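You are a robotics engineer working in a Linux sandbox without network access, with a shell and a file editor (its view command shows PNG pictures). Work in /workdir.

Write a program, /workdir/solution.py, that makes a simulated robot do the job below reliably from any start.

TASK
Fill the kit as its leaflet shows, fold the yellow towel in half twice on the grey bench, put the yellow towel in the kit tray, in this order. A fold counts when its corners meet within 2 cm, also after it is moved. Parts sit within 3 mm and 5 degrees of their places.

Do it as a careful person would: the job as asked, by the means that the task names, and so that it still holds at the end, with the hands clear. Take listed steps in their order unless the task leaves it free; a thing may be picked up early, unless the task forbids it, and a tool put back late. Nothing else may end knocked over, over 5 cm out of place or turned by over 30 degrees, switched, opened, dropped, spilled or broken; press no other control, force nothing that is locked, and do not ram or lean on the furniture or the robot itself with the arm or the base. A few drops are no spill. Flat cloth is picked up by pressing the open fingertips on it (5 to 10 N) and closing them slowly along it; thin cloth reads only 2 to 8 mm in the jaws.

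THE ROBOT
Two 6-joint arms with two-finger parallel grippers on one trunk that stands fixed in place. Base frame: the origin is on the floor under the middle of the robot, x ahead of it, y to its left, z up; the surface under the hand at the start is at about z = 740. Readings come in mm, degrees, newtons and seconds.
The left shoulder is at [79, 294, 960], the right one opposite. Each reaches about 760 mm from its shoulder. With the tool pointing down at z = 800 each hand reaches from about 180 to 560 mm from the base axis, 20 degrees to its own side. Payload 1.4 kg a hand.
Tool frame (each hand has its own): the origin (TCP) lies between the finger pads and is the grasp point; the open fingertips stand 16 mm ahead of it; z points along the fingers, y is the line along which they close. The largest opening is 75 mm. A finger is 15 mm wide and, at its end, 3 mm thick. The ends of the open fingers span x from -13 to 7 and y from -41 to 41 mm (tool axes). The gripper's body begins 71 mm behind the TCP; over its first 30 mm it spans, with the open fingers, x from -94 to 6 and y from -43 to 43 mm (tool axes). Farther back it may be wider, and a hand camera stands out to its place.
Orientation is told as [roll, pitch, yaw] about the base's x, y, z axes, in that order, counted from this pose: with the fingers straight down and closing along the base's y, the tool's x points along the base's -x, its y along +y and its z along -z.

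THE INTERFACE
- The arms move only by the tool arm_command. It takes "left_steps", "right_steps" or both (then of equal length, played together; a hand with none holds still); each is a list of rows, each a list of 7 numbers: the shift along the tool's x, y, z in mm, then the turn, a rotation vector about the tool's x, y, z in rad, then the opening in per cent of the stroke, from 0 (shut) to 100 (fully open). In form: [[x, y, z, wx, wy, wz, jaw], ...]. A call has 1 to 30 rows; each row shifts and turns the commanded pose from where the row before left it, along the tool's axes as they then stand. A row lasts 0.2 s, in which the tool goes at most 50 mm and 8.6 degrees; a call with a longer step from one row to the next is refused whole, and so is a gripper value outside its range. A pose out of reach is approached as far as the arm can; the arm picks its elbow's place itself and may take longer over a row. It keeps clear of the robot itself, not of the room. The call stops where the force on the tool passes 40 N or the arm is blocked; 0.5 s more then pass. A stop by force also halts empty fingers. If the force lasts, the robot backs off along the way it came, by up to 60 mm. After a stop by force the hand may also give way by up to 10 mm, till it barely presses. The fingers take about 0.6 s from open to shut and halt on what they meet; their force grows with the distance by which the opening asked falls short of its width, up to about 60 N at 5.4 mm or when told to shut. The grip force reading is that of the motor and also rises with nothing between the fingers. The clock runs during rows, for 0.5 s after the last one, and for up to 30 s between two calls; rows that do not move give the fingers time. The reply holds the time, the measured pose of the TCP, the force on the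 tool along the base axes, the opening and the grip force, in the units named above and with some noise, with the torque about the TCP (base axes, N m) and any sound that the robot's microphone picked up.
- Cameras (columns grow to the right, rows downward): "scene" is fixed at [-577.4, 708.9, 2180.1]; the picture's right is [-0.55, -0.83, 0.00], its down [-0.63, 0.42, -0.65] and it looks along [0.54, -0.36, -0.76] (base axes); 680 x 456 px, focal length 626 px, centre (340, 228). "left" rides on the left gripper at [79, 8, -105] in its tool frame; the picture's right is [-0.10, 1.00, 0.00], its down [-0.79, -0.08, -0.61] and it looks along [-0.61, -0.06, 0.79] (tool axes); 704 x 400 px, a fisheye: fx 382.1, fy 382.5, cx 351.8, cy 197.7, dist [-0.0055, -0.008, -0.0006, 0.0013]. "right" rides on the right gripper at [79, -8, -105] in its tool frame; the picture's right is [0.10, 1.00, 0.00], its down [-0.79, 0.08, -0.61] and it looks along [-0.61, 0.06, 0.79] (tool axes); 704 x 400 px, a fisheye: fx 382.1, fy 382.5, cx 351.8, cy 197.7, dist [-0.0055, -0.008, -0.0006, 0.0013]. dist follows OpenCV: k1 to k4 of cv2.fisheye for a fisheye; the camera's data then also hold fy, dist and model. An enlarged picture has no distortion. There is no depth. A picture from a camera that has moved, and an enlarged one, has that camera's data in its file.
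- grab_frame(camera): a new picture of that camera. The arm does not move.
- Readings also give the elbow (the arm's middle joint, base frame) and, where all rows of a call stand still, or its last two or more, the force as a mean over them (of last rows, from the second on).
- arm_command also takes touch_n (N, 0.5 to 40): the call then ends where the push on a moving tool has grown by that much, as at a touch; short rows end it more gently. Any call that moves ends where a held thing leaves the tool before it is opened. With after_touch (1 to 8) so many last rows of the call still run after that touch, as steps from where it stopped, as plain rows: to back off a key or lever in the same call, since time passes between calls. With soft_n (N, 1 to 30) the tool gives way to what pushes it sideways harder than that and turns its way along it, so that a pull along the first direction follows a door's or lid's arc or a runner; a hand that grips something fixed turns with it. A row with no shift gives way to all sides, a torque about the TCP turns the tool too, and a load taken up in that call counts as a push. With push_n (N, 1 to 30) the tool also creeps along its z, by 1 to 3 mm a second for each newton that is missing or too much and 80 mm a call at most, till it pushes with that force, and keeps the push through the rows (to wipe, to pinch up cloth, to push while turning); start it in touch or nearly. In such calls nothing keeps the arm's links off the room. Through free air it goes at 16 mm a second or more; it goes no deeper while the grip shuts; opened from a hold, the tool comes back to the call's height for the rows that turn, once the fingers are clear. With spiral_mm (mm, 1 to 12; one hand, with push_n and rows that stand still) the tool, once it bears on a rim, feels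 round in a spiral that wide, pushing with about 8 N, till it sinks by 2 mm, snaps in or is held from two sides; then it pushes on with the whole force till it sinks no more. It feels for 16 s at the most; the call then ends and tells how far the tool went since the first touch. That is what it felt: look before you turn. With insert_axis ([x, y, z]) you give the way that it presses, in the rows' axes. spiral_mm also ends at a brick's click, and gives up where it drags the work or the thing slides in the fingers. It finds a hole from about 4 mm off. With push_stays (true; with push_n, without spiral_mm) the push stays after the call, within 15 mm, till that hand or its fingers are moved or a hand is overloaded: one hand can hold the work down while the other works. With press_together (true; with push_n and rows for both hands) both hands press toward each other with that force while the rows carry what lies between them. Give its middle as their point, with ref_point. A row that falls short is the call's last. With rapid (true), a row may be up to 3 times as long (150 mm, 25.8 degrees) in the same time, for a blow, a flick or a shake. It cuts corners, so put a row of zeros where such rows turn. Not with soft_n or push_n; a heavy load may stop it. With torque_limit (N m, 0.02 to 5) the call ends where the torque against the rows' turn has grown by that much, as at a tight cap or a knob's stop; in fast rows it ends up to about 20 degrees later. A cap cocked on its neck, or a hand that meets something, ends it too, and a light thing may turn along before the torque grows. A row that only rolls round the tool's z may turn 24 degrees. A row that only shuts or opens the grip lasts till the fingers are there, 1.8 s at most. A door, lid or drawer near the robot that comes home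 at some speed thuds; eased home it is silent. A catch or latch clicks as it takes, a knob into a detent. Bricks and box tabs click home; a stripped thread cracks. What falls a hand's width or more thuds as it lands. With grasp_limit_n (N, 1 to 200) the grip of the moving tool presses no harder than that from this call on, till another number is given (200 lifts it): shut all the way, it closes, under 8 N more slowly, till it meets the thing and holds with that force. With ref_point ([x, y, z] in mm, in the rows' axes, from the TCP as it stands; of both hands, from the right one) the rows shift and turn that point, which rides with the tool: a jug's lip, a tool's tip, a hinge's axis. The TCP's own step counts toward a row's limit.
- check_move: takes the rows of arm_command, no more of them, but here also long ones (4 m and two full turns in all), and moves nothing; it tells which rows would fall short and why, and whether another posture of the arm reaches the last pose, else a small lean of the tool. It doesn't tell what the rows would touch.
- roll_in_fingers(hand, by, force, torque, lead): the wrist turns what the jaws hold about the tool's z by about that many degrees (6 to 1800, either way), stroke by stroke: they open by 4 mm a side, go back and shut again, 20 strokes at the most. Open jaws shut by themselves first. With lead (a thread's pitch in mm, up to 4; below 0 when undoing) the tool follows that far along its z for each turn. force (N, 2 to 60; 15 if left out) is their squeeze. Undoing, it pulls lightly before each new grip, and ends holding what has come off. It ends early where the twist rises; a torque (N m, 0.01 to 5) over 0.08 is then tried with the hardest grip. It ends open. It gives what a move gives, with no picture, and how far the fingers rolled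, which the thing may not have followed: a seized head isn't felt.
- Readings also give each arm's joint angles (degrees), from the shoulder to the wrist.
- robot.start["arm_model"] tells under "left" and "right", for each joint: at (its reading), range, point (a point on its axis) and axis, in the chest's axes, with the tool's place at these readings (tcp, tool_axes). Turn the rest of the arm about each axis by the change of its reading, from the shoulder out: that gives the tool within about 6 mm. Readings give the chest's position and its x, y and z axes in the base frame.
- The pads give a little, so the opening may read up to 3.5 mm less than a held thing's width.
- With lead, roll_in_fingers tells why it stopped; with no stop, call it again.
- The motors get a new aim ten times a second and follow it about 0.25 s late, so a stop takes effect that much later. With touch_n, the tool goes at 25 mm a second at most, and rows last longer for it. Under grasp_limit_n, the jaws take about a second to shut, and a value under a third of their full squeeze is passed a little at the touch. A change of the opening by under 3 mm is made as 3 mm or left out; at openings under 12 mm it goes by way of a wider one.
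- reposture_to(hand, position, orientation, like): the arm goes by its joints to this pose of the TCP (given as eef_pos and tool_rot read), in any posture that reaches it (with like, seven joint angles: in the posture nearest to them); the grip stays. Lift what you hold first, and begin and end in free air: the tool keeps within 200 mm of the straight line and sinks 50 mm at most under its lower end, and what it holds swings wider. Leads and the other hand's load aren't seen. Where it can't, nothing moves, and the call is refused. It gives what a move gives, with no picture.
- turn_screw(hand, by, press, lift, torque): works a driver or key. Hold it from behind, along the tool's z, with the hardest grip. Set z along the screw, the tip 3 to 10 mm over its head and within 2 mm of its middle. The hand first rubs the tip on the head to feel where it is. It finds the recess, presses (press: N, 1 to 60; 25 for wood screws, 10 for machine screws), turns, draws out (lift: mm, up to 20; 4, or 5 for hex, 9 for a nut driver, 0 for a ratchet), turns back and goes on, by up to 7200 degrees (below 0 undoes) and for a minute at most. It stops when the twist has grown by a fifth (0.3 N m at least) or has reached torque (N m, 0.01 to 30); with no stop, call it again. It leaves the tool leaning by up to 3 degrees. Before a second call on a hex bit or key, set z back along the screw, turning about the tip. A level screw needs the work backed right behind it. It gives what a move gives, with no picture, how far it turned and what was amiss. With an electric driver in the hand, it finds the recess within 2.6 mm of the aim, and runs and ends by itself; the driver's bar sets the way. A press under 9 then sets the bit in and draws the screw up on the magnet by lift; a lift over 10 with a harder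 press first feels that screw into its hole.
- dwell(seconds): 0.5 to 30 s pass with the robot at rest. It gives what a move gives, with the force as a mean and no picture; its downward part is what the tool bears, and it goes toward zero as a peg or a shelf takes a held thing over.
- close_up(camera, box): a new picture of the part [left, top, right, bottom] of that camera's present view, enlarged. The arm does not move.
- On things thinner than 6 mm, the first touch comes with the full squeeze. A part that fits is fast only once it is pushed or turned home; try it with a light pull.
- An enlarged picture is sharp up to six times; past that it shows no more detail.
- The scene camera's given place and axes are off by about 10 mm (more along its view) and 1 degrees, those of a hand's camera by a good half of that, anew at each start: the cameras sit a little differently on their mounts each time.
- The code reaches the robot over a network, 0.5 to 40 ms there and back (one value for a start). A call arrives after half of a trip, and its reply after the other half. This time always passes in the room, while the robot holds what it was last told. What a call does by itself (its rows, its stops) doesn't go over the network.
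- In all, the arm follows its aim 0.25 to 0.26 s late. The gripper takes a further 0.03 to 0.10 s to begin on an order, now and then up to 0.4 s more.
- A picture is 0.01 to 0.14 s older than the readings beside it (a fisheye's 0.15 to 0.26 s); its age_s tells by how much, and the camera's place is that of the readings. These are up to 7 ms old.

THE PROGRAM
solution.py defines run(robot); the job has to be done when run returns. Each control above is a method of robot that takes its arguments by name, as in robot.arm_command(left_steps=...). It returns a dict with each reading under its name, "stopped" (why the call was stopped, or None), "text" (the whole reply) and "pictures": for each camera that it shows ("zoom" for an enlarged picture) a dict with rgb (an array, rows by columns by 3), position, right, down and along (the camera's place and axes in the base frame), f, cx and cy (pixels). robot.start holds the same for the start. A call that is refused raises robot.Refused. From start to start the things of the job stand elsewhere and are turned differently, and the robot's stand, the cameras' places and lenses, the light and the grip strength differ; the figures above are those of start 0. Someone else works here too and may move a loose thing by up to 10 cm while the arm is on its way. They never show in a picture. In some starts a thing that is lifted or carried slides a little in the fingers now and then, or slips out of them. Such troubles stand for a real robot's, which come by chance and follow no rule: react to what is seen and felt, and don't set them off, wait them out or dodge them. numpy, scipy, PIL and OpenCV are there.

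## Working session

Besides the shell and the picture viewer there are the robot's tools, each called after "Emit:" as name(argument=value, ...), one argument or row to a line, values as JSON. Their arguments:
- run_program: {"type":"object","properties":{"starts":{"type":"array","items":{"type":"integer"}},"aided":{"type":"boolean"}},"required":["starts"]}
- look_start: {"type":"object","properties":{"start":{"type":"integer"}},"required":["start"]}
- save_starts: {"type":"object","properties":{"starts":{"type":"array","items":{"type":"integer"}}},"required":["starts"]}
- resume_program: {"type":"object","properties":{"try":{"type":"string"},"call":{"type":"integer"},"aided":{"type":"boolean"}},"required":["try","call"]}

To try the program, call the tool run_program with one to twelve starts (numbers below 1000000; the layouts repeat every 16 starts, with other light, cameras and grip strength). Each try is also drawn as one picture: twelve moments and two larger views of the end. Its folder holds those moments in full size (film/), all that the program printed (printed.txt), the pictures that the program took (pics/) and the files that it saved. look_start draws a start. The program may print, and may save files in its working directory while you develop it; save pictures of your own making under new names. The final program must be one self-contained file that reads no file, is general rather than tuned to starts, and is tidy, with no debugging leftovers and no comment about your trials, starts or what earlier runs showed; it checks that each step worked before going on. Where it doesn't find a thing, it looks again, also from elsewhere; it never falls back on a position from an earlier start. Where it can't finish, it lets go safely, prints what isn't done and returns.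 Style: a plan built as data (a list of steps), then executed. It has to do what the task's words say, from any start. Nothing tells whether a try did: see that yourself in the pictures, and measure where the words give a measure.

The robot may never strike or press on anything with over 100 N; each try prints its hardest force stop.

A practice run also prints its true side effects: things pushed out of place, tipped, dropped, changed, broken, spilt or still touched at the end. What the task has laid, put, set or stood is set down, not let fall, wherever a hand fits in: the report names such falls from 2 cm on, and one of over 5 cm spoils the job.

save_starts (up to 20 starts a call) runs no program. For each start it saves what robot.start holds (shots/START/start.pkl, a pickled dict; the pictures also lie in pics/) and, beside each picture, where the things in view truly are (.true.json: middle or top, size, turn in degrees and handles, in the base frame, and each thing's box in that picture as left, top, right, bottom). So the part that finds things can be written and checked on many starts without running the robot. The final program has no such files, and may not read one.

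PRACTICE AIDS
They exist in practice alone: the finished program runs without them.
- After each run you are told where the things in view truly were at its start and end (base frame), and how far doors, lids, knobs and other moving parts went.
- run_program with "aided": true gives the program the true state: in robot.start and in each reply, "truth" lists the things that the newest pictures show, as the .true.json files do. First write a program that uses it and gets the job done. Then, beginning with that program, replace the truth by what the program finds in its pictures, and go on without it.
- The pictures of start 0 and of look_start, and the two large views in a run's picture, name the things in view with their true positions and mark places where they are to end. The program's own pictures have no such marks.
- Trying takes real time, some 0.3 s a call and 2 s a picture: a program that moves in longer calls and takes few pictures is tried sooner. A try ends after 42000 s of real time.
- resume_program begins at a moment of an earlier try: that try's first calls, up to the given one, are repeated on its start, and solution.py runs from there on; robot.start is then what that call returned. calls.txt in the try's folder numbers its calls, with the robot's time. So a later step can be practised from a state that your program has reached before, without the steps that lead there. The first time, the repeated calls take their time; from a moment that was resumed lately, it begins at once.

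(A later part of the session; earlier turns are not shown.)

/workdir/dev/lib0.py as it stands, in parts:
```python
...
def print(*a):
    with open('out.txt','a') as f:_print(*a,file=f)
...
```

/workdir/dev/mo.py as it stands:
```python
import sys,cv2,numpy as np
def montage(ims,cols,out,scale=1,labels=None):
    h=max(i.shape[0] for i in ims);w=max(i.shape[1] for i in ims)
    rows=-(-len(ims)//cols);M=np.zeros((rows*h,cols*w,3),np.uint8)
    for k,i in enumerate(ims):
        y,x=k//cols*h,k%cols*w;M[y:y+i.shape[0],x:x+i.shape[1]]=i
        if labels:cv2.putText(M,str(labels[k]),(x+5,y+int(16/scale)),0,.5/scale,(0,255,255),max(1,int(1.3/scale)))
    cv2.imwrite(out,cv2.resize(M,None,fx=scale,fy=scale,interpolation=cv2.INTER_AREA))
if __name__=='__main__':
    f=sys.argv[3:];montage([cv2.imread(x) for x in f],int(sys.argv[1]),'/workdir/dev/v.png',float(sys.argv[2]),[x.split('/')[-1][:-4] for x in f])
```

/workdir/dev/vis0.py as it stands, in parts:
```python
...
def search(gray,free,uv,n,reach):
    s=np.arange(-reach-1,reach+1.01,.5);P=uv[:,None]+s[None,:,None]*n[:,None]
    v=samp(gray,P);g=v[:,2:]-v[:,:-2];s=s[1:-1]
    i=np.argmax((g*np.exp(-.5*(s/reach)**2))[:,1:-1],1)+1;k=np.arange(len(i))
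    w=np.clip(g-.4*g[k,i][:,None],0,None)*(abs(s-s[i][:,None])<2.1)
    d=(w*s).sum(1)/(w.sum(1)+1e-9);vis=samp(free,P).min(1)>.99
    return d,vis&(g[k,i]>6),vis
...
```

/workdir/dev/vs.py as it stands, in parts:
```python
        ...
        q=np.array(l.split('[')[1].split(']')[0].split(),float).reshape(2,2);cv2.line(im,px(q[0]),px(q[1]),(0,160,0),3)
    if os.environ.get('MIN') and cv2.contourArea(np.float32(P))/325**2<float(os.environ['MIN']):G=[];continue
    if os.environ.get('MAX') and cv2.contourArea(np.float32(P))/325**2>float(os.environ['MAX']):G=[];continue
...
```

Emit:
run_program(
  starts=[0,1,3,4,6,7,10,11,12,13,14,15],
  aided=true,
)

```text
start 0: the program ran to its end; ended at 1322 s after 504 calls; force stops 0; side effects: none; picture: runs/146_start0/film.png
truly, at the start (base frame, mm): red plum stamp middle [372.0, -189.0, 760.0], turned 6.0 degrees; blue wave stamp middle [398.0, -303.0, 760.0], turned 167.0 degrees; green pine stamp middle [606.0, -168.0, 760.0], turned 37.0 degrees; purple iris stamp middle [316.0, -292.0, 760.0], turned 147.0 degrees; red ink jar middle [464.0, -340.0, 760.0], turned 137.0 degrees; blue ink jar middle [444.0, -231.0, 760.0], turned 59.0 degrees; green ink jar middle [509.0, -223.0, 760.0], turned 87.0 degrees; yellow towel middle [476.0, 320.0, 761.0], its own corners [[503.0, 335.0, 741.0], [512.0, 238.0, 748.0], [498.0, 262.0, 789.0], [377.0, 364.0, 741.0]], 28% lying open; grey bench top [585.0, 180.0, 740.0], turned 90.0 degrees; kit tray top [499.0, -5.0, 745.0], turned 90.0 degrees; kit tray middle [445.0, -5.0, 753.0], turned -90.0 degrees
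truly, at the end (base frame, mm): red plum stamp middle [315.0, -239.0, 765.0], turned -91.0 degrees; blue wave stamp middle [314.0, -291.0, 765.0], turned -91.0 degrees; green pine stamp middle [314.0, -343.0, 765.0], turned -91.0 degrees; purple iris stamp middle [312.0, -395.0, 765.0], turned -90.0 degrees; red ink jar middle [366.0, -254.0, 765.0], turned 105.0 degrees; blue ink jar middle [365.0, -318.0, 765.0], turned 39.0 degrees; green ink jar middle [363.0, -383.0, 765.0], turned 13.0 degrees; yellow towel middle [459.0, 50.0, 741.0], its own corners [[632.0, -100.0, 741.0], [319.0, -132.0, 741.0], [287.0, 197.0, 741.0], [586.0, 215.0, 741.0]], 100% lying open; grey bench top [585.0, 180.0, 740.0], turned 90.0 degrees; kit tray top [503.0, -320.0, 745.0], turned 89.0 degrees; kit leaflet middle [786.0, 47.0, 873.0], turned -83.0 degrees; kit tray middle [449.0, -319.0, 753.0], turned -91.0 degrees

start 1: the program ran to its end; ended at 1423 s after 545 calls; force stops 0; side effects: none; picture: runs/146_start1/film.png
truly, at the start (base frame, mm): red plum stamp middle [551.0, -199.0, 760.0], turned -67.0 degrees; blue wave stamp middle [334.0, -167.0, 760.0], turned 156.0 degrees; green pine stamp middle [480.0, -362.0, 760.0], turned -59.0 degrees; purple iris stamp middle [310.0, -283.0, 760.0], turned 82.0 degrees; red ink jar middle [302.0, -226.0, 760.0], turned -63.0 degrees; blue ink jar middle [540.0, -277.0, 760.0], turned -150.0 degrees; green ink jar middle [447.0, -282.0, 760.0], turned 86.0 degrees; yellow towel middle [399.0, 375.0, 759.0], its own corners [[425.0, 394.0, 741.0], [435.0, 286.0, 743.0], [425.0, 311.0, 793.0], [273.0, 464.0, 741.0]], 28% lying open; grey bench top [535.0, 180.0, 740.0], turned 90.0 degrees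; kit tray top [449.0, -5.0, 745.0], turned 90.0 degrees; kit tray middle [395.0, -5.0, 753.0], turned -90.0 degrees
truly, at the end (base frame, mm): red plum stamp middle [264.0, -238.0, 765.0], turned -91.0 degrees; blue wave stamp middle [262.0, -291.0, 765.0], turned -92.0 degrees; green pine stamp middle [261.0, -342.0, 765.0], turned -92.0 degrees; purple iris stamp middle [260.0, -395.0, 765.0], turned -91.0 degrees; red ink jar middle [314.0, -254.0, 765.0], turned 10.0 degrees; blue ink jar middle [312.0, -318.0, 765.0], turned -78.0 degrees; green ink jar middle [311.0, -381.0, 765.0], turned -21.0 degrees; yellow towel middle [419.0, 54.0, 743.0], its own corners [[256.0, -106.0, 741.0], [256.0, 205.0, 743.0], [523.0, 214.0, 742.0], [585.0, -89.0, 745.0]], 90% lying open; grey bench top [535.0, 180.0, 740.0], turned 90.0 degrees; kit tray top [452.0, -320.0, 745.0], turned 89.0 degrees; kit tray middle [398.0, -319.0, 753.0], turned -91.0 degrees; kit leaflet middle [724.0, -20.0, 873.0], turned -85.0 degrees

start 3: the program ran to its end; ended at 1592 s after 596 calls; force stops 0; side effects: none; picture: runs/146_start3/film.png
truly, at the start (base frame, mm): red plum stamp middle [469.0, -462.0, 760.0], turned 153.0 degrees; blue wave stamp middle [343.0, -427.0, 760.0], turned -110.0 degrees; green pine stamp middle [434.0, -355.0, 760.0], turned -116.0 degrees; purple iris stamp middle [275.0, -371.0, 760.0], turned -157.0 degrees; red ink jar middle [602.0, -404.0, 760.0], turned 125.0 degrees; blue ink jar middle [350.0, -339.0, 760.0], turned 105.0 degrees; green ink jar middle [608.0, -285.0, 760.0], turned 156.0 degrees; yellow towel middle [365.0, 190.0, 760.0], its own corners [[384.0, 218.0, 741.0], [400.0, 116.0, 745.0],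 [392.0, 127.0, 783.0], [249.0, 248.0, 741.0]], 27% lying open; grey bench top [535.0, 30.0, 740.0], turned 90.0 degrees; kit tray top [449.0, -155.0, 745.0], turned 90.0 degrees; kit tray middle [395.0, -155.0, 753.0], turned -90.0 degrees
truly, at the end (base frame, mm): red plum stamp middle [266.0, -317.0, 765.0], turned -91.0 degrees; blue wave stamp middle [265.0, -369.0, 765.0], turned -91.0 degrees; green pine stamp middle [263.0, -421.0, 765.0], turned -91.0 degrees; purple iris stamp middle [262.0, -474.0, 765.0], turned -92.0 degrees; red ink jar middle [316.0, -333.0, 765.0], turned -100.0 degrees; blue ink jar middle [315.0, -396.0, 765.0], turned 148.0 degrees; green ink jar middle [315.0, -460.0, 765.0], turned -87.0 degrees; yellow towel middle [436.0, 52.0, 742.0], its own corners [[576.0, -125.0, 751.0], [270.0, -92.0, 741.0], [329.0, 233.0, 741.0], [585.0, 181.0, 741.0]], 93% lying open; grey bench top [535.0, 30.0, 740.0], turned 90.0 degrees; kit tray top [454.0, -398.0, 745.0], turned 89.0 degrees; kit tray middle [400.0, -398.0, 753.0], turned -91.0 degrees

start 4: the program ran to its end; ended at 1501 s after 556 calls; force stops 0; side effects: none; picture: runs/146_start4/film.png
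truly, at the start (base frame, mm): red plum stamp middle [222.0, -255.0, 760.0], turned -29.0 degrees; blue wave stamp middle [512.0, -288.0, 760.0], turned -136.0 degrees; green pine stamp middle [409.0, -389.0, 760.0], turned -167.0 degrees; purple iris stamp middle [223.0, -311.0, 760.0], turned 173.0 degrees; red ink jar middle [353.0, -318.0, 760.0], turned -147.0 degrees; blue ink jar middle [319.0, -389.0, 760.0], turned -154.0 degrees; green ink jar middle [565.0, -317.0, 760.0], turned -4.0 degrees; yellow towel middle [437.0, 305.0, 761.0], its own corners [[471.0, 307.0, 741.0], [433.0, 221.0, 749.0], [431.0, 230.0, 781.0], [374.0, 445.0, 741.0]], 29% lying open; grey bench top [535.0, 80.0, 740.0], turned 90.0 degrees; kit tray top [449.0, -105.0, 745.0], turned 90.0 degrees; kit tray middle [395.0, -105.0, 753.0], turned -90.0 degrees
truly, at the end (base frame, mm): red plum stamp middle [265.0, -316.0, 765.0], turned -91.0 degrees; blue wave stamp middle [264.0, -368.0, 765.0], turned -91.0 degrees; green pine stamp middle [263.0, -420.0, 765.0], turned -91.0 degrees; purple iris stamp middle [262.0, -473.0, 765.0], turned -91.0 degrees; red ink jar middle [316.0, -332.0, 765.0], turned -42.0 degrees; blue ink jar middle [314.0, -396.0, 765.0], turned -107.0 degrees; green ink jar middle [314.0, -459.0, 765.0], turned 71.0 degrees; yellow towel middle [480.0, 34.0, 742.0], its own corners [[298.0, 171.0, 741.0], [335.0, -142.0, 741.0], [640.0, -104.0, 741.0], [612.0, 194.0, 741.0]], 97% lying open; grey bench top [535.0, 80.0, 740.0], turned 90.0 degrees; kit tray top [454.0, -397.0, 745.0], turned 89.0 degrees; kit tray middle [400.0, -396.0, 753.0], turned -91.0 degrees; kit leaflet middle [736.0, -17.0, 873.0], turned -90.0 degrees

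start 6: the program ran to its end; ended at 1848 s after 690 calls; force stops 0; side effects: none; picture: runs/146_start6/film.png
truly, at the start (base frame, mm): red plum stamp middle [323.0, -384.0, 760.0], turned 69.0 degrees; blue wave stamp middle [600.0, -374.0, 760.0], turned -72.0 degrees; green pine stamp middle [373.0, -404.0, 760.0], turned 176.0 degrees; purple iris stamp middle [329.0, -480.0, 760.0], turned 167.0 degrees; red ink jar middle [482.0, -445.0, 760.0], turned 16.0 degrees; blue ink jar middle [387.0, -516.0, 760.0], turned 17.0 degrees; green ink jar middle [554.0, -443.0, 760.0], turned 67.0 degrees; yellow towel middle [415.0, 136.0, 760.0], its own corners [[443.0, 154.0, 741.0], [408.0, 50.0, 752.0], [431.0, 61.0, 792.0], [341.0, 261.0, 741.0]], 26% lying open; grey bench top [585.0, -20.0, 740.0], turned 90.0 degrees; kit tray top [499.0, -205.0, 745.0], turned 90.0 degrees; kit tray middle [445.0, -205.0, 753.0], turned -90.0 degrees
truly, at the end (base frame, mm): red plum stamp middle [313.0, -324.0, 765.0], turned -90.0 degrees; blue wave stamp middle [313.0, -377.0, 765.0], turned -90.0 degrees; green pine stamp middle [313.0, -428.0, 765.0], turned -90.0 degrees; purple iris stamp middle [312.0, -481.0, 765.0], turned -90.0 degrees; red ink jar middle [363.0, -339.0, 765.0], turned 31.0 degrees; blue ink jar middle [364.0, -403.0, 765.0], turned 10.0 degrees; green ink jar middle [363.0, -468.0, 765.0], turned -172.0 degrees; yellow towel middle [401.0, 44.0, 748.0], its own corners [[384.0, -103.0, 765.0], [418.0, -93.0, 757.0], [567.0, 152.0, 748.0], [345.0, 198.0, 745.0]], 51% lying open; grey bench top [585.0, -20.0, 740.0], turned 90.0 degrees; kit tray top [503.0, -403.0, 745.0], turned 90.0 degrees; kit tray middle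 [449.0, -403.0, 753.0], turned -90.0 degrees

start 7: the program ran to its end; ended at 1795 s after 679 calls; force stops 0; side effects: none; picture: runs/146_start7/film.png
truly, at the start (base frame, mm): red plum stamp middle [451.0, -370.0, 760.0], turned 154.0 degrees; blue wave stamp middle [568.0, -199.0, 760.0], turned -55.0 degrees; green pine stamp middle [654.0, -255.0, 760.0], turned 27.0 degrees; purple iris stamp middle [410.0, -156.0, 760.0], turned -72.0 degrees; red ink jar middle [733.0, -232.0, 760.0], turned -146.0 degrees; blue ink jar middle [547.0, -281.0, 760.0], turned 126.0 degrees; green ink jar middle [435.0, -262.0, 760.0], turned 105.0 degrees; yellow towel middle [435.0, 380.0, 759.0], its own corners [[459.0, 392.0, 741.0], [424.0, 289.0, 741.0], [448.0, 324.0, 782.0], [360.0, 477.0, 741.0]], 24% lying open; grey bench top [635.0, 180.0, 740.0], turned 90.0 degrees; kit tray top [549.0, -5.0, 745.0], turned 90.0 degrees; kit tray middle [495.0, -5.0, 753.0], turned -90.0 degrees
truly, at the end (base frame, mm): red plum stamp middle [363.0, -239.0, 765.0], turned -90.0 degrees; blue wave stamp middle [363.0, -291.0, 765.0], turned -90.0 degrees; green pine stamp middle [363.0, -343.0, 765.0], turned -90.0 degrees; purple iris stamp middle [361.0, -397.0, 765.0], turned -90.0 degrees; red ink jar middle [414.0, -253.0, 765.0], turned -147.0 degrees; blue ink jar middle [413.0, -318.0, 765.0], turned 20.0 degrees; green ink jar middle [413.0, -383.0, 765.0], turned 74.0 degrees; yellow towel middle [508.0, 73.0, 742.0], its own corners [[684.0, -59.0, 751.0], [385.0, -119.0, 750.0], [331.0, 198.0, 751.0], [596.0, 217.0, 741.0]], 95% lying open; grey bench top [635.0, 180.0, 740.0], turned 90.0 degrees; kit tray top [552.0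, -319.0, 745.0], turned 90.0 degrees; kit tray middle [498.0, -319.0, 753.0], turned -90.0 degrees

start 10: the program ran to its end; ended at 1558 s after 582 calls; force stops 4, the hardest at 51 N; side effects: none; picture: runs/146_start10/film.png
truly, at the start (base frame, mm): red plum stamp middle [310.0, -403.0, 760.0], turned -28.0 degrees; blue wave stamp middle [598.0, -376.0, 760.0], turned -109.0 degrees; green pine stamp middle [544.0, -471.0, 760.0], turned -115.0 degrees; purple iris stamp middle [427.0, -497.0, 760.0], turned 57.0 degrees; red ink jar middle [487.0, -341.0, 760.0], turned 179.0 degrees; blue ink jar middle [467.0, -406.0, 760.0], turned -47.0 degrees; green ink jar middle [683.0, -385.0, 760.0], turned 134.0 degrees; yellow towel middle [446.0, 258.0, 761.0], its own corners [[474.0, 273.0, 741.0], [459.0, 171.0, 755.0], [434.0, 174.0, 765.0], [379.0, 389.0, 741.0]], 27% lying open; grey bench top [585.0, 30.0, 740.0], turned 90.0 degrees; kit tray top [499.0, -155.0, 745.0], turned 90.0 degrees; kit tray middle [445.0, -155.0, 753.0], turned -90.0 degrees
truly, at the end (base frame, mm): red plum stamp middle [315.0, -315.0, 765.0], turned -90.0 degrees; blue wave stamp middle [314.0, -368.0, 765.0], turned -90.0 degrees; green pine stamp middle [313.0, -419.0, 765.0], turned -90.0 degrees; purple iris stamp middle [313.0, -473.0, 765.0], turned -90.0 degrees; red ink jar middle [366.0, -331.0, 765.0], turned 164.0 degrees; blue ink jar middle [364.0, -395.0, 765.0], turned 42.0 degrees; green ink jar middle [365.0, -459.0, 765.0], turned 116.0 degrees; yellow towel middle [414.0, 20.0, 742.0], its own corners [[341.0, -137.0, 744.0], [581.0, 58.0, 752.0], [585.0, 60.0, 741.0], [338.0, -140.0, 741.0]], 52% lying open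; grey bench top [585.0, 30.0, 740.0], turned 90.0 degrees; kit tray top [504.0, -395.0, 745.0], turned 90.0 degrees; kit tray middle [450.0, -395.0, 753.0], turned -90.0 degrees; kit leaflet middle [728.0, -120.0, 873.0], turned -89.0 degrees

start 11: the program ran to its end; ended at 2191 s after 818 calls; force stops 2, the hardest at 42 N; side effects: none; picture: runs/146_start11/film.png
truly, at the start (base frame, mm): red plum stamp middle [572.0, -308.0, 760.0], turned -174.0 degrees; blue wave stamp middle [640.0, -223.0, 760.0], turned 39.0 degrees; green pine stamp middle [423.0, -368.0, 760.0], turned 5.0 degrees; purple iris stamp middle [440.0, -276.0, 760.0], turned 77.0 degrees; red ink jar middle [359.0, -236.0, 760.0], turned 89.0 degrees; blue ink jar middle [669.0, -369.0, 760.0], turned 170.0 degrees; green ink jar middle [510.0, -262.0, 760.0], turned -135.0 degrees; yellow towel middle [484.0, 264.0, 761.0], its own corners [[507.0, 295.0, 741.0], [512.0, 177.0, 745.0], [497.0, 196.0, 800.0], [373.0, 349.0, 741.0]], 26% lying open; grey bench top [635.0, 130.0, 740.0], turned 90.0 degrees; kit tray top [549.0, -55.0, 745.0], turned 90.0 degrees; kit tray middle [495.0, -55.0, 753.0], turned -90.0 degrees
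truly, at the end (base frame, mm): red plum stamp middle [365.0, -288.0, 765.0], turned -90.0 degrees; blue wave stamp middle [365.0, -340.0, 765.0], turned -90.0 degrees; green pine stamp middle [365.0, -392.0, 765.0], turned -90.0 degrees; purple iris stamp middle [363.0, -444.0, 765.0], turned -90.0 degrees; red ink jar middle [415.0, -302.0, 765.0], turned -34.0 degrees; blue ink jar middle [415.0, -366.0, 765.0], turned 173.0 degrees; green ink jar middle [414.0, -431.0, 765.0], turned -106.0 degrees; yellow towel middle [484.0, 65.0, 742.0], its own corners [[314.0, -86.0, 741.0], [608.0, -95.0, 741.0], [657.0, 216.0, 746.0], [347.0, 246.0, 745.0]], 98% lying open; grey bench top [635.0, 130.0, 740.0], turned 90.0 degrees; kit tray top [554.0, -367.0, 745.0], turned 90.0 degrees; kit tray middle [500.0, -367.0, 753.0], turned -90.0 degrees; kit leaflet middle [816.0, -100.0, 873.0], turned -90.0 degrees

start 12: the program ran to its end; ended at 1456 s after 548 calls; force stops 0; side effects: none; picture: runs/146_start12/film.png
truly, at the start (base frame, mm): red plum stamp middle [544.0, -384.0, 760.0], turned -145.0 degrees; blue wave stamp middle [236.0, -366.0, 760.0], turned -152.0 degrees; green pine stamp middle [437.0, -390.0, 760.0], turned 10.0 degrees; purple iris stamp middle [486.0, -334.0, 760.0], turned -20.0 degrees; red ink jar middle [313.0, -261.0, 760.0], turned 162.0 degrees; blue ink jar middle [334.0, -370.0, 760.0], turned -70.0 degrees; green ink jar middle [480.0, -277.0, 760.0], turned 2.0 degrees; yellow towel middle [368.0, 324.0, 759.0], its own corners [[394.0, 341.0, 741.0], [380.0, 239.0, 746.0], [397.0, 271.0, 793.0], [275.0, 432.0, 741.0]], 26% lying open; grey bench top [535.0, 80.0, 740.0], turned 90.0 degrees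; kit tray top [449.0, -105.0, 745.0], turned 90.0 degrees; kit tray middle [395.0, -105.0, 753.0], turned -90.0 degrees
truly, at the end (base frame, mm): red plum stamp middle [268.0, -318.0, 765.0], turned -91.0 degrees; blue wave stamp middle [267.0, -370.0, 765.0], turned -91.0 degrees; green pine stamp middle [266.0, -422.0, 765.0], turned -91.0 degrees; purple iris stamp middle [265.0, -475.0, 765.0], turned -91.0 degrees; red ink jar middle [319.0, -333.0, 765.0], turned 176.0 degrees; blue ink jar middle [317.0, -397.0, 765.0], turned -56.0 degrees; green ink jar middle [316.0, -462.0, 765.0], turned -75.0 degrees; yellow towel middle [457.0, 66.0, 742.0], its own corners [[622.0, -96.0, 743.0], [305.0, -105.0, 741.0], [303.0, 231.0, 745.0], [603.0, 240.0, 745.0]], 98% lying open; grey bench top [535.0, 80.0, 740.0], turned 90.0 degrees; kit tray top [456.0, -399.0, 745.0], turned 89.0 degrees; kit tray middle [402.0, -398.0, 753.0], turned -91.0 degrees; kit leaflet middle [728.0, -167.0, 873.0], turned -96.0 degrees

start 13: the program ran to its end; ended at 1745 s after 693 calls; force stops 0; side effects: none; picture: runs/146_start13/film.png
truly, at the start (base frame, mm): red plum stamp middle [718.0, -157.0, 760.0], turned -113.0 degrees; blue wave stamp middle [350.0, -208.0, 760.0], turned 11.0 degrees; green pine stamp middle [687.0, -241.0, 760.0], turned -31.0 degrees; purple iris stamp middle [463.0, -267.0, 760.0], turned -54.0 degrees; red ink jar middle [565.0, -260.0, 760.0], turned 40.0 degrees; blue ink jar middle [496.0, -368.0, 760.0], turned 31.0 degrees; green ink jar middle [362.0, -284.0, 760.0], turned -12.0 degrees; yellow towel middle [428.0, 282.0, 761.0], its own corners [[457.0, 287.0, 741.0], [433.0, 188.0, 755.0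], [425.0, 210.0, 794.0], [332.0, 401.0, 741.0]], 28% lying open; grey bench top [585.0, 130.0, 740.0], turned 90.0 degrees; kit tray top [499.0, -55.0, 745.0], turned 90.0 degrees; kit tray middle [445.0, -55.0, 753.0], turned -90.0 degrees
truly, at the end (base frame, mm): red plum stamp middle [313.0, -287.0, 765.0], turned -91.0 degrees; blue wave stamp middle [312.0, -338.0, 765.0], turned -91.0 degrees; green pine stamp middle [312.0, -391.0, 765.0], turned -91.0 degrees; purple iris stamp middle [311.0, -442.0, 765.0], turned -91.0 degrees; red ink jar middle [364.0, -302.0, 765.0], turned -52.0 degrees; blue ink jar middle [365.0, -365.0, 765.0], turned -16.0 degrees; green ink jar middle [362.0, -430.0, 765.0], turned -13.0 degrees; yellow towel middle [409.0, 72.0, 744.0], its own corners [[518.0, -84.0, 741.0], [284.0, -75.0, 754.0], [267.0, 239.0, 742.0], [516.0, 205.0, 741.0]], 81% lying open; grey bench top [585.0, 130.0, 740.0], turned 90.0 degrees; kit tray top [503.0, -367.0, 745.0], turned 89.0 degrees; kit tray middle [449.0, -367.0, 753.0], turned -91.0 degrees; kit leaflet middle [816.0, 95.0, 873.0], turned -89.0 degrees

start 14: the program ran to its end; ended at 1232 s after 474 calls; force stops 0; side effects: none; picture: runs/146_start14/film.png
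truly, at the start (base frame, mm): red plum stamp middle [508.0, -364.0, 760.0], turned 20.0 degrees; blue wave stamp middle [716.0, -202.0, 760.0], turned -113.0 degrees; green pine stamp middle [366.0, -326.0, 760.0], turned -123.0 degrees; purple iris stamp middle [332.0, -246.0, 760.0], turned 19.0 degrees; red ink jar middle [454.0, -298.0, 760.0], turned 61.0 degrees; blue ink jar middle [425.0, -220.0, 760.0], turned 34.0 degrees; green ink jar middle [284.0, -323.0, 760.0], turned 16.0 degrees; yellow towel middle [472.0, 237.0, 761.0], its own corners [[501.0, 253.0, 742.0], [480.0, 156.0, 746.0], [487.0, 171.0, 790.0], [400.0, 325.0, 741.0]], 25% lying open; grey bench top [585.0, 130.0, 740.0], turned 90.0 degrees; kit tray top [499.0, -55.0, 745.0], turned 90.0 degrees; kit tray middle [445.0, -55.0, 753.0], turned -90.0 degrees
truly, at the end (base frame, mm): red plum stamp middle [315.0, -286.0, 765.0], turned -91.0 degrees; blue wave stamp middle [313.0, -338.0, 765.0], turned -91.0 degrees; green pine stamp middle [312.0, -391.0, 765.0], turned -92.0 degrees; purple iris stamp middle [310.0, -443.0, 765.0], turned -91.0 degrees; red ink jar middle [365.0, -303.0, 765.0], turned 104.0 degrees; blue ink jar middle [363.0, -366.0, 765.0], turned 17.0 degrees; green ink jar middle [361.0, -430.0, 765.0], turned 103.0 degrees; yellow towel middle [430.0, 44.0, 742.0], its own corners [[603.0, 189.0, 744.0], [576.0, -124.0, 741.0], [269.0, -104.0, 741.0], [272.0, 207.0, 750.0]], 96% lying open; grey bench top [585.0, 130.0, 740.0], turned 90.0 degrees; kit tray top [502.0, -369.0, 745.0], turned 89.0 degrees; kit tray middle [448.0, -368.0, 753.0], turned -91.0 degrees

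start 15: the program ran to its end; ended at 1211 s after 476 calls; force stops 0; side effects: none; picture: runs/146_start15/film.png
truly, at the start (base frame, mm): red plum stamp middle [614.0, -334.0, 760.0], turned -79.0 degrees; blue wave stamp middle [350.0, -277.0, 760.0], turned 97.0 degrees; green pine stamp middle [711.0, -236.0, 760.0], turned -129.0 degrees; purple iris stamp middle [368.0, -354.0, 760.0], turned -96.0 degrees; red ink jar middle [537.0, -265.0, 760.0], turned 67.0 degrees; blue ink jar middle [427.0, -309.0, 760.0], turned 27.0 degrees; green ink jar middle [475.0, -469.0, 760.0], turned 50.0 degrees; yellow towel middle [439.0, 262.0, 761.0], its own corners [[463.0, 266.0, 741.0], [458.0, 172.0, 743.0], [462.0, 208.0, 787.0], [337.0, 334.0, 741.0]], 27% lying open; grey bench top [635.0, 80.0, 740.0], turned 90.0 degrees; kit tray top [549.0, -105.0, 745.0], turned 90.0 degrees; kit tray middle [495.0, -105.0, 753.0], turned -90.0 degrees
truly, at the end (base frame, mm): red plum stamp middle [366.0, -317.0, 765.0], turned -91.0 degrees; blue wave stamp middle [366.0, -369.0, 765.0], turned -91.0 degrees; green pine stamp middle [365.0, -421.0, 765.0], turned -90.0 degrees; purple iris stamp middle [365.0, -473.0, 765.0], turned -91.0 degrees; red ink jar middle [417.0, -332.0, 765.0], turned 111.0 degrees; blue ink jar middle [416.0, -396.0, 765.0], turned 11.0 degrees; green ink jar middle [416.0, -461.0, 765.0], turned 65.0 degrees; yellow towel middle [437.0, 112.0, 742.0], its own corners [[600.0, -49.0, 741.0], [295.0, -58.0, 759.0], [270.0, 273.0, 741.0], [586.0, 279.0, 741.0]], 100% lying open; grey bench top [635.0, 80.0, 740.0], turned 90.0 degrees; kit tray top [556.0, -397.0, 745.0], turned 89.0 degrees; kit tray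 middle [502.0, -397.0, 753.0], turned -91.0 degrees
```

```bash
cd /workdir; cat sm.py; python3 sm.py ^146
```

```text
import sys,os,re
R=[r for r in sorted(os.listdir('/workdir/runs')) if re.search(sys.argv[1],r)]
for r in R:
    o=[];k=3
    for l in open(f'/workdir/runs/{r}/out.txt'):
        w=l.split()
        if 'CP next' in l:k=int(w[3])
        elif ' shape ' in l:
            m=re.search(r'\] -?\d+ \[(\S+?)\.? (\S+?)\.?\] (\d+)',l);s=f'{m[1]}x{m[2]}/{m[3]}'
            if k==10:o.append(w[2][1:] if w[2][0]=='0' else w[2])
            elif k==11:o.append('S'+s)
            else:
                e=re.search(r'SPREAD (\d+)',l);c=re.search(r'(\[\[.*\]\])$',l.strip())
                if c and not e:
                    import numpy as np
                    c=np.array(eval(c[1]));d=np.linalg.norm(c[:,None]-c,axis=-1)+np.eye(4)*999;e=[0,'%d,%d'%(d.min(),d.min(1).max())]
                if k!=18:o.append({13:'F1',16:'F2',19:'TRAY'}.get(k,str(k))+f'@{w[0][:-1]}({s} e{e[1] if e else ""})')
        elif w[1:2]==['trail']:o.append('T')
        elif w[1:2]==['pinch'] and re.search(r', 0\.[0-9]( |$)',l.strip()):o.append('x')
        elif w[1:2]==['unfold']:o.append('U')
        elif w[1:2]==['taut']:o.append('H%d'%float(w[3]))
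        elif 'FAIL' in l:o.append('<<'+w[0]+' '.join(w[-6:])+'>>')
        elif 'REACH' in l:o.append('R'+('b' if 'body' in l else 'a' if 'other arm' in l else ''))
        elif 'STOP' in l and 'left the tool' not in l:o.append('STOP@'+w[0])
        elif 'real time' in l:o.append('t'+w[-1])
        elif 'Error' in l:o.append(l.strip())
    print(r,' '.join(o))
146_start0 .25 T .44 H219 .86 S310x330/17 S308x329/15 S310x329/14 S308x329/13 S303x324/20 <<282:the towel does not lie flat>> .93 x H234 .74 H235 .87 S305x327/16 S301x326/21 S301x319/16 S308x328/15 S302x323/13 <<397:the towel does not lie flat>> .93 H248 .82 H234 .9 S309x331/10 S310x330/9 S310x333/8 S310x332/7 S311x331/7 <<503:the towel does not lie flat>> t2006
146_start1 .28 T .42 H302 .55 x H228 .82 S310x327/16 S311x328/10 F1@297(157x331/8 e5,21) F2@328(2348x122/39 e3,114) <<331:the towel's corners do not meet>> .28 T .36 H220 .81 H226 .76 S311x314/13 S319x313/12 S324x313/6 S325x313/6 S325x313/6 <<466:the towel does not lie flat>> .96 H234 .74 S265x297/25 S301x310/21 S295x306/17 S297x311/24 S297x309/22 <<544:the towel does not lie flat>> t2344
146_start10 .27 T .45 H234 .57 H214 .65 x H251 .81 S300x329/15 S313x335/5 STOP@300: <<300:not get where they were sent>> STOP@301: .48 H242 .41 H257 .45 x H349 .43 H189 .76 H230 .81 S306x305/26 S334x313/10 S334x317/4 STOP@500: <<500:not get where they were sent>> STOP@501: .5 H236 .75 S332x306/32 S332x316/5 F1@580(167x316/12 e5,11) <<581:the towel's corners do not meet>> t3058
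146_start11 .27 T .5 H218 .76 H210 .76 H251 .84 S311x333/6 F1@381(153x335/30 e10,11) <<382:the towel's corners do not meet>> .45 x H241 .44 x H232 .37 H268 .44 H202 .47 H370 .47 H222 .83 S305x331/6 S310x331/6 S311x331/5 STOP@603: <<603:not get where they were sent>> STOP@604: .45 H245 .49 H247 .4 H274 .53 H170 .68 H251 .65 H242 .83 S310x334/13 S311x330/12 S310x332/11 S299x323/16 S309x331/9 <<817:the towel does not lie flat>> t4373
146_start12 .25 T .44 H248 .62 H252 .79 S312x334/4 R R <<271:not get where they were sent>> .47 H252 .49 H186 .52 H247 .53 H198 .55 H236 .82 S304x329/15 S304x313/21 S309x326/13 S312x328/14 S312x329/16 <<460:the towel does not lie flat>> .95 H239 .89 S308x327/18 S312x332/16 S311x329/20 S311x334/17 S312x331/21 <<547:the towel does not lie flat>> t2618
146_start13 .28 T .63 H234 .83 S305x329/13 S308x329/6 S310x329/5 S309x332/5 S312x334/7 <<400:the towel does not lie flat>> .99 H255 .88 S304x332/8 S312x333/10 S312x333/8 S313x334/6 S311x334/5 F1@511(158x336/19 e2,2) <<512:the towel's corners do not meet>> .49 x H249 .44 H235 .37 H228 .42 H252 .49 H247 .7 H254 .83 H254 .8 <<692:towel does not lie open yet>> t3091
146_start14 .24 T .51 Ra H169 .72 H237 .84 S284x306/21 S282x302/26 S321x303/14 S327x312/7 S328x311/5 <<314:the towel does not lie flat>> .97 H238 .89 S331x313/8 S333x317/3 Rb <<383:not get where they were sent>> .5 H243 .83 S276x298/24 S321x307/35 S313x309/16 S324x310/14 S318x312/10 <<473:the towel does not lie flat>> t1792
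146_start15 .25 T .48 H255 .75 S294x335/18 S311x333/10 S312x331/9 S312x335/10 S310x333/9 <<305:the towel does not lie flat>> .98 H265 .81 S272x328/13 S310x335/5 S309x329/5 S310x330/7 S312x335/5 <<392:the towel does not lie flat>> .99 H258 .78 S257x323/33 S293x327/21 S309x332/7 S297x333/5 S287x332/9 <<475:the towel does not lie flat>> t1645
146_start3 .27 T .4 H252 .79 S310x332/9 S310x330/9 S310x330/8 S312x330/10 S310x331/9 <<294:the towel does not lie flat>> .97 x H256 .71 H257 .79 S306x333/7 S311x331/5 S311x333/5 F1@412(150x327/21 e4,28) <<413:the towel's corners do not meet>> .46 H236 .45 H228 .39 H220 .45 x H233 .54 H219 .77 S277x319/15 S298x327/18 S286x324/17 S303x329/17 S288x326/15 <<595:the towel does not lie flat>> t2931
146_start4 .29 T .41 H147 .49 H190 .7 H175 Ra <<255:not get where they were sent>> .23 T .3 T .37 H251 .32 H249 .37 H225 .78 S256x291/25 S298x313/21 S286x305/19 S317x310/28 S314x308/14 <<438:the towel does not lie flat>> .92 x H223 .72 x H235 .79 S326x303/37 S305x309/8 S328x315/22 S307x311/7 S327x315/18 <<555:the towel does not lie flat>> t2908
146_start6 .25 T .41 H228 .42 H257 .64 H246 .75 S312x332/8 S314x335/8 F1@322(157x335/19 e6,9) <<323:the towel's corners do not meet>> .49 x H256 .38 H246 .43 x H207 .38 H219 .49 H259 .43 H223 .51 H257 .48 <<513:towel does not lie open yet>> .48 H211 .49 H240 .43 H209 .48 H222 .47 H230 .53 H231 .5 H247 .49 <<689:towel does not lie open yet>> t4526
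146_start7 .24 T .45 H263 .56 H243 .83 S274x331/10 S313x332/4 F1@301(154x328/21 e2,63) <<302:the towel's corners do not meet>> .47 H249 .49 H251 .44 H254 .31 T .41 H258 .36 H270 .34 H243 .32 <<463:towel does not lie open yet>> .32 H230 .26 T .5 H260 .5 H204 .76 H252 .85 x H204 .76 S297x331/30 S308x321/23 S303x329/22 S311x330/25 S302x327/16 <<678:the towel does not lie flat>> t3676
```

```bash
cd /workdir; for s in 0 13 12; do echo == $s; grep -E "slacks|shape" runs/146_start$s/out.txt | python3 -c "
import sys,re,numpy as np
o=[]
for l in sys.stdin:
    if 'shape' in l:
        m=re.search(r'(\[\[.*\]\])$',l.strip());c=np.array(eval(m[1]));b=re.search(r'\] \d+ (\[[\d, ]+\])',l)
    else:o.append('%s true %.0f %.0f z%d'%(np.array(l.split('[')[1].split(']')[0].split(),float).round().astype(int),460-np.linalg.norm(c[0]-c[2]),460-np.linalg.norm(c[1]-c[3]),c[:,2].max()))
print(' | '.join(o))"; done; for s in 10 11 12 14; do grep -E -B2 "STOP.*(force|blocked)|REACH" runs/146_start$s/out.txt | head -4| cut -c1-260; done; cd dev; MIN=0.78 python3 vs.py '146_start(0|3|12)$' 8 0.48 0,32
```

```text
== 0
[59 41] true 30 86 z3 | [26 26] true 11 54 z1 | [27 22] true 14 50 z1 | [25 21] true 15 48 z1 | [22 23] true 13 47 z1 | [46  2] true -5 71 z1 | [68 45] true 37 112 z2 | [47 32] true 24 94 z5 | [41 41] true 34 85 z2 | [41 43] true 34 89 z3 | [42 20] true 13 91 z2 | [35 34] true 26 74 z2 | [28 47] true 43 35 z1 | [23 17] true 7 31 z1 | [20 16] true 8 22 z1 | [16 17] true 9 22 z1 | [17 12] true 4 26 z1 | [15 16] true 5 22 z1
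== 13
[76 39] true 32 91 z2 | [11 30] true 23 3 z2 | [15 21] true 11 5 z2 | [11 19] true 9 5 z2 | [12 16] true 6 6 z2 | [13 11] true 4 6 z2 | [38 38] true 29 33 z2 | [22 26] true 17 10 z2 | [19  5] true -2 12 z2 | [16  8] true -1 7 z2 | [13  8] true -1 6 z2 | [12  8] true -0 6 z2
== 12
[54 49] true 45 49 z7 | [7 9] true 5 -0 z5 | [49 44] true 42 43 z8 | [12 37] true 29 7 z6 | [30 10] true 5 24 z12 | [16  7] true 5 11 z10 | [12  7] true 4 8 z8 | [12  7] true 5 6 z7 | [21 35] true 30 13 z6 | [20  5] true -0 14 z5 | [10  8] true 2 6 z5 | [12  9] true 3 6 z5 | [8 6] true 3 3 z5 | [10 11] true 3 4 z5
298: hung 2.3/12.5N z147 2.3/12.0N z146 [[128,-52,21],[47,-28,19],[184,260,6],[187,264,9]]
299: laid 2.3/12.1N z7 2.3/11.4N z6 [[-10,-18,7],[-22,-17,5],[103,294,3],[105,291,4]]
300: STOP stopped in row 7 left hand: the force on the tool passed its limit at 40 N the readings are from after the stop; the commanded pose is now the measured one
300: FAIL fold the towel once the hands did not get where they were sent
601: hung 2.4/11.9N z144 2.4/11.3N z150 [[40,-161,42],[48,-125,15],[183,145,11],[140,151,2]]
602: laid 2.4/11.6N z6 2.4/10.8N z13 [[-85,-121,1],[-27,-74,1],[73,190,8],[73,178,1]]
603: STOP stopped in row 9 left hand: the force on the tool passed its limit at 40 N the readings are from after the stop; the commanded pose is now the measured one
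603: FAIL fold the towel once the hands did not get where they were sent
267: hung 2.4/7.5N z146 2.4/11.3N z144 [[139,-100,2],[114,-98,4],[175,205,11],[277,175,28]]
268: laid 2.4/7.7N z7 2.4/11.2N z14 [[30,-74,4],[21,-71,1],[120,244,1],[145,240,3]]
269: REACH ['right hand n: row 15 row 15: joint 6 at its end 1 is at the shoulder; short by 4.0 mm and 8.0 degrees']
269: turned 2.4/6.7N z6 2.4/10.9N z20 [[-78,-36,5],[-83,-29,3],[153,173,2],[166,155,5]]
214: CP next 10 mark t 359.9 527
214: pair [-77. 249. 82. 258.] 159 93 ['r', -2, 39, 'l', -132, -6]
217: REACH ['left hand o: row 7 row 7: the arm would meet the other arm; short by 5.0 mm and 1.0 degrees'] [[19., -44., 66., 65., 5., -111.], [-67., -21., 22., 67., -37., -66.]] [[7.2]]
--
```

View /workdir/dev/v.png

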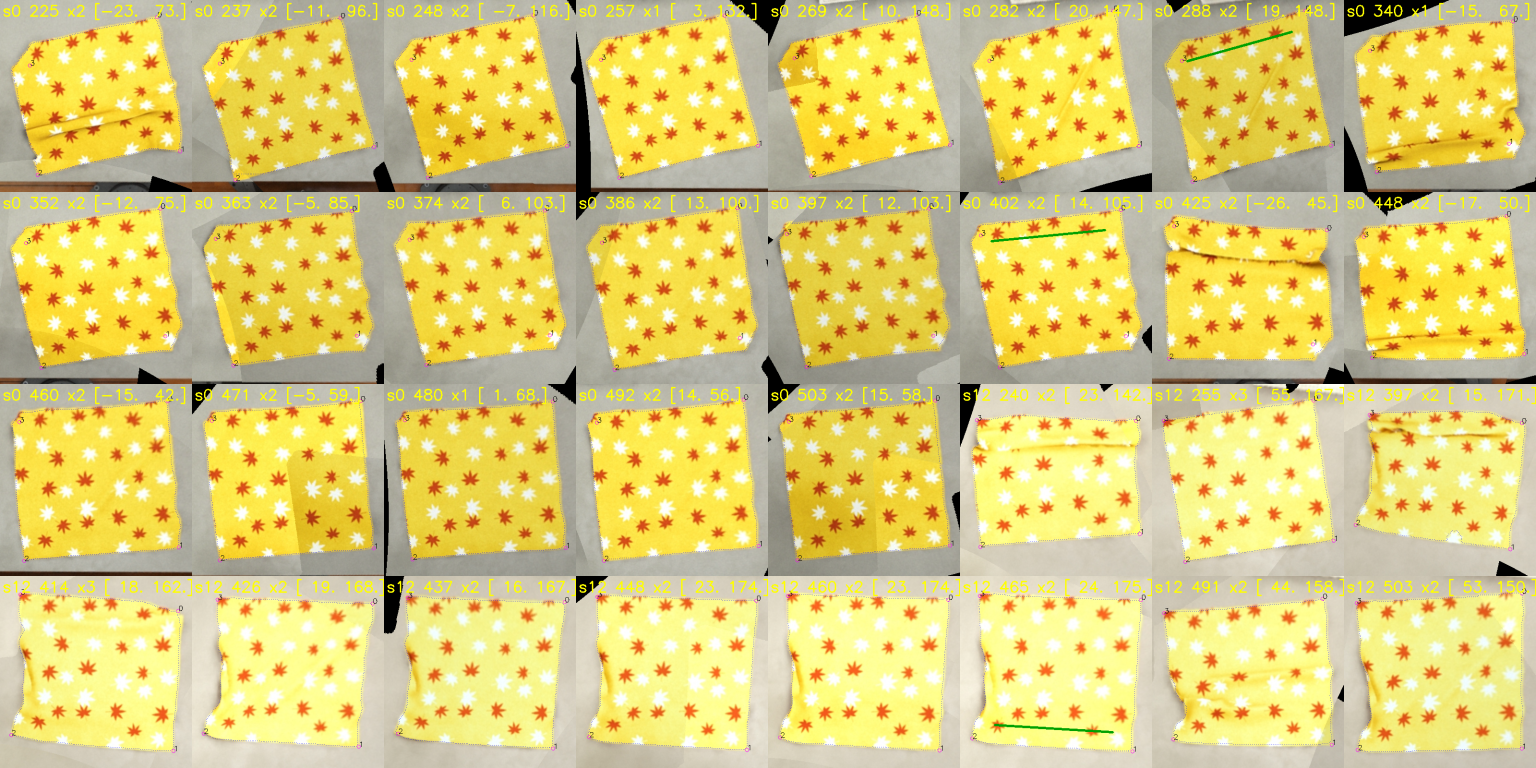

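```bash
cd /workdir/dev && python3 - <<'E'
s=open('vs.py').read()
s=s.replace("    if os.environ.get('MIN')","""    if os.environ.get('PICK'):
      L=open(f'../runs/{r}/out.txt').read();m=re.search(r'(.*\\n.*\\n)%d: shape .*\\n(.*\\n.*\\n.*)'%v['n'],L)
      if not m or not re.search(os.environ['PICK'],m[2]):G=[];continue
    if os.environ.get('MIN')""",1)
open('vs.py','w').write(s)
E
PICK='lie flat|CP next 12' python3 vs.py '146_' 9 0.44; cp v.png v1.png; PICK='first fold|CP next 14' python3 vs.py '146_' 7 0.55
```

```text
(no output)
```

View /workdir/dev/v1.png

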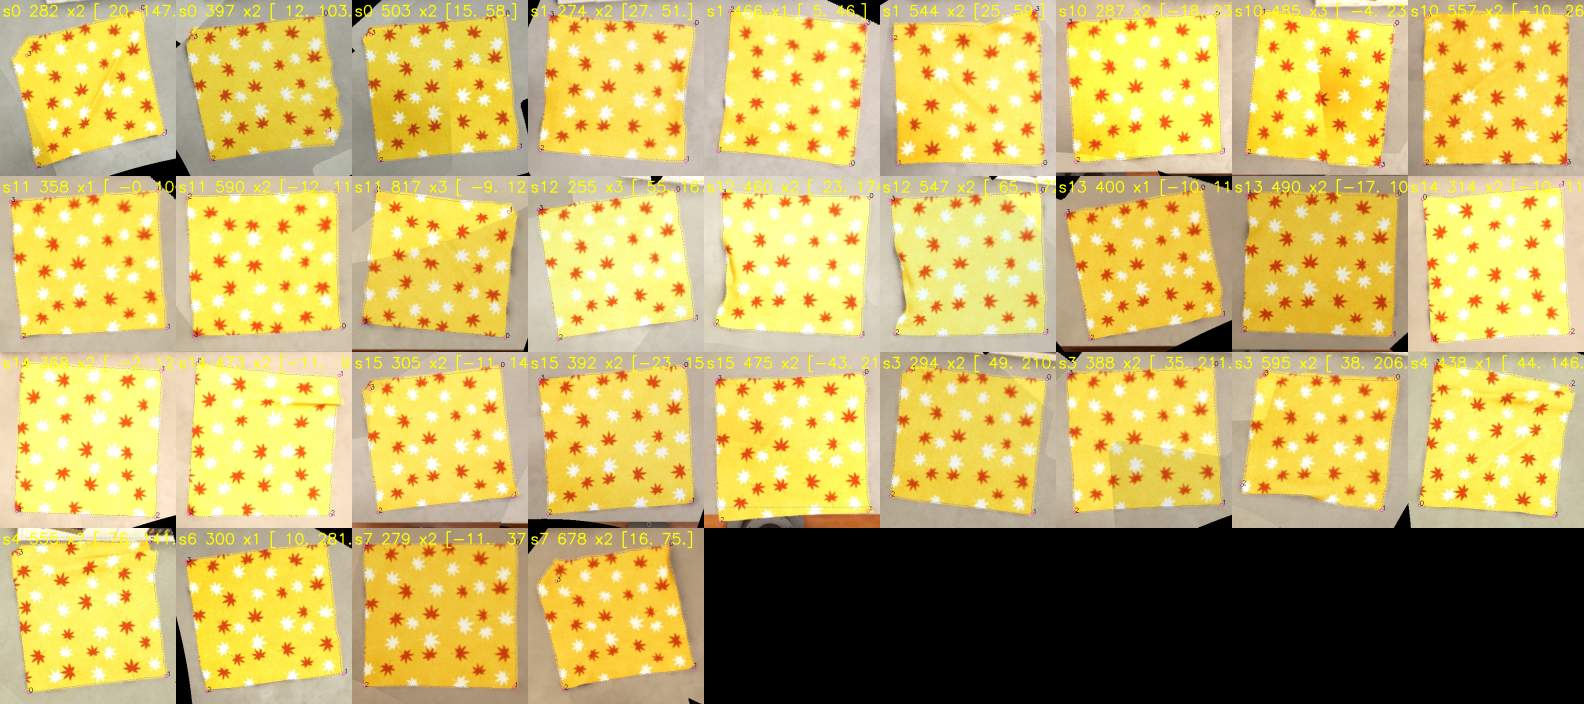

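View /workdir/dev/v.png

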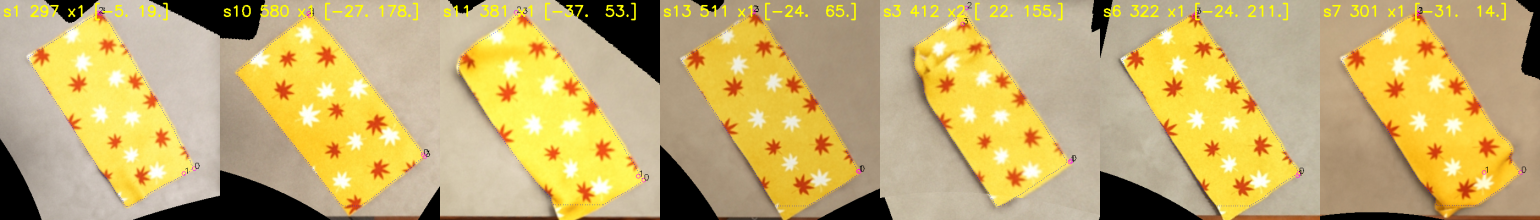

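```bash
cd /workdir/dev && python3 vs.py '146_start6' 9 0.44 7,25; grep -E "pinch|taut|wad" ../runs/146_start6/out.txt | sed -n '12,36p' | sed "s/[',]//g" | awk '{$1="";printf "%s |",$0}'; for s in 10 11 12 14 3 7; do grep -h " F1 " ../runs/146_start$s/out.txt | cut -c1-45; done
```

```text
 wad 11.4 | taut 272.46 256.41 | pinch l 2.4 r 14.7 | wad 12.5 | taut 269.16 246.27 | pinch r 16.5 l 0.0 | wad 4.2 | pinch l 3.1 | taut 223.70 207.18 | pinch l 3.3 r 4.6 | taut 230.80 219.03 | pinch r 14.3 l 5.5 | wad 4.4 | taut 276.87 259.46 | pinch l 2.6 r 6.2 | taut 252.67 223.23 | pinch r 13.6 l 2.4 | wad 4.4 | taut 276.55 257.39 | pinch l 12.3 r 16.9 | wad 7.3 5.3 | taut 229.06 211.44 | pinch r 15.6 l 3.5 | wad 4.6 | taut 258.71 240.46 |296: F1 ['l', -267, 0, 'r', -267, 0] [[-1., -
496: F1 ['l', -96, 0, 'r', 84, 15] [[0., -112
568: F1 ['l', 90, -3, 'r', 90, 6] [[-0., -111
368: F1 ['r', -266, 6, 'l', -86, 0] [[-5., 12
599: F1 ['r', -268, 6, 'l', -88, 0] [[-2., 12
265: F1 ['l', -82, 0, 'r', -82, 0] [[1., -125
377: F1 ['l', -93, 0, 'r', 87, 15] [[7., -115
398: F1 ['r', -267, 0, 'l', -267, 0] [[-10., 
289: F1 ['l', 90, 0, 'r', 90, 0] [[0., -121.,
```

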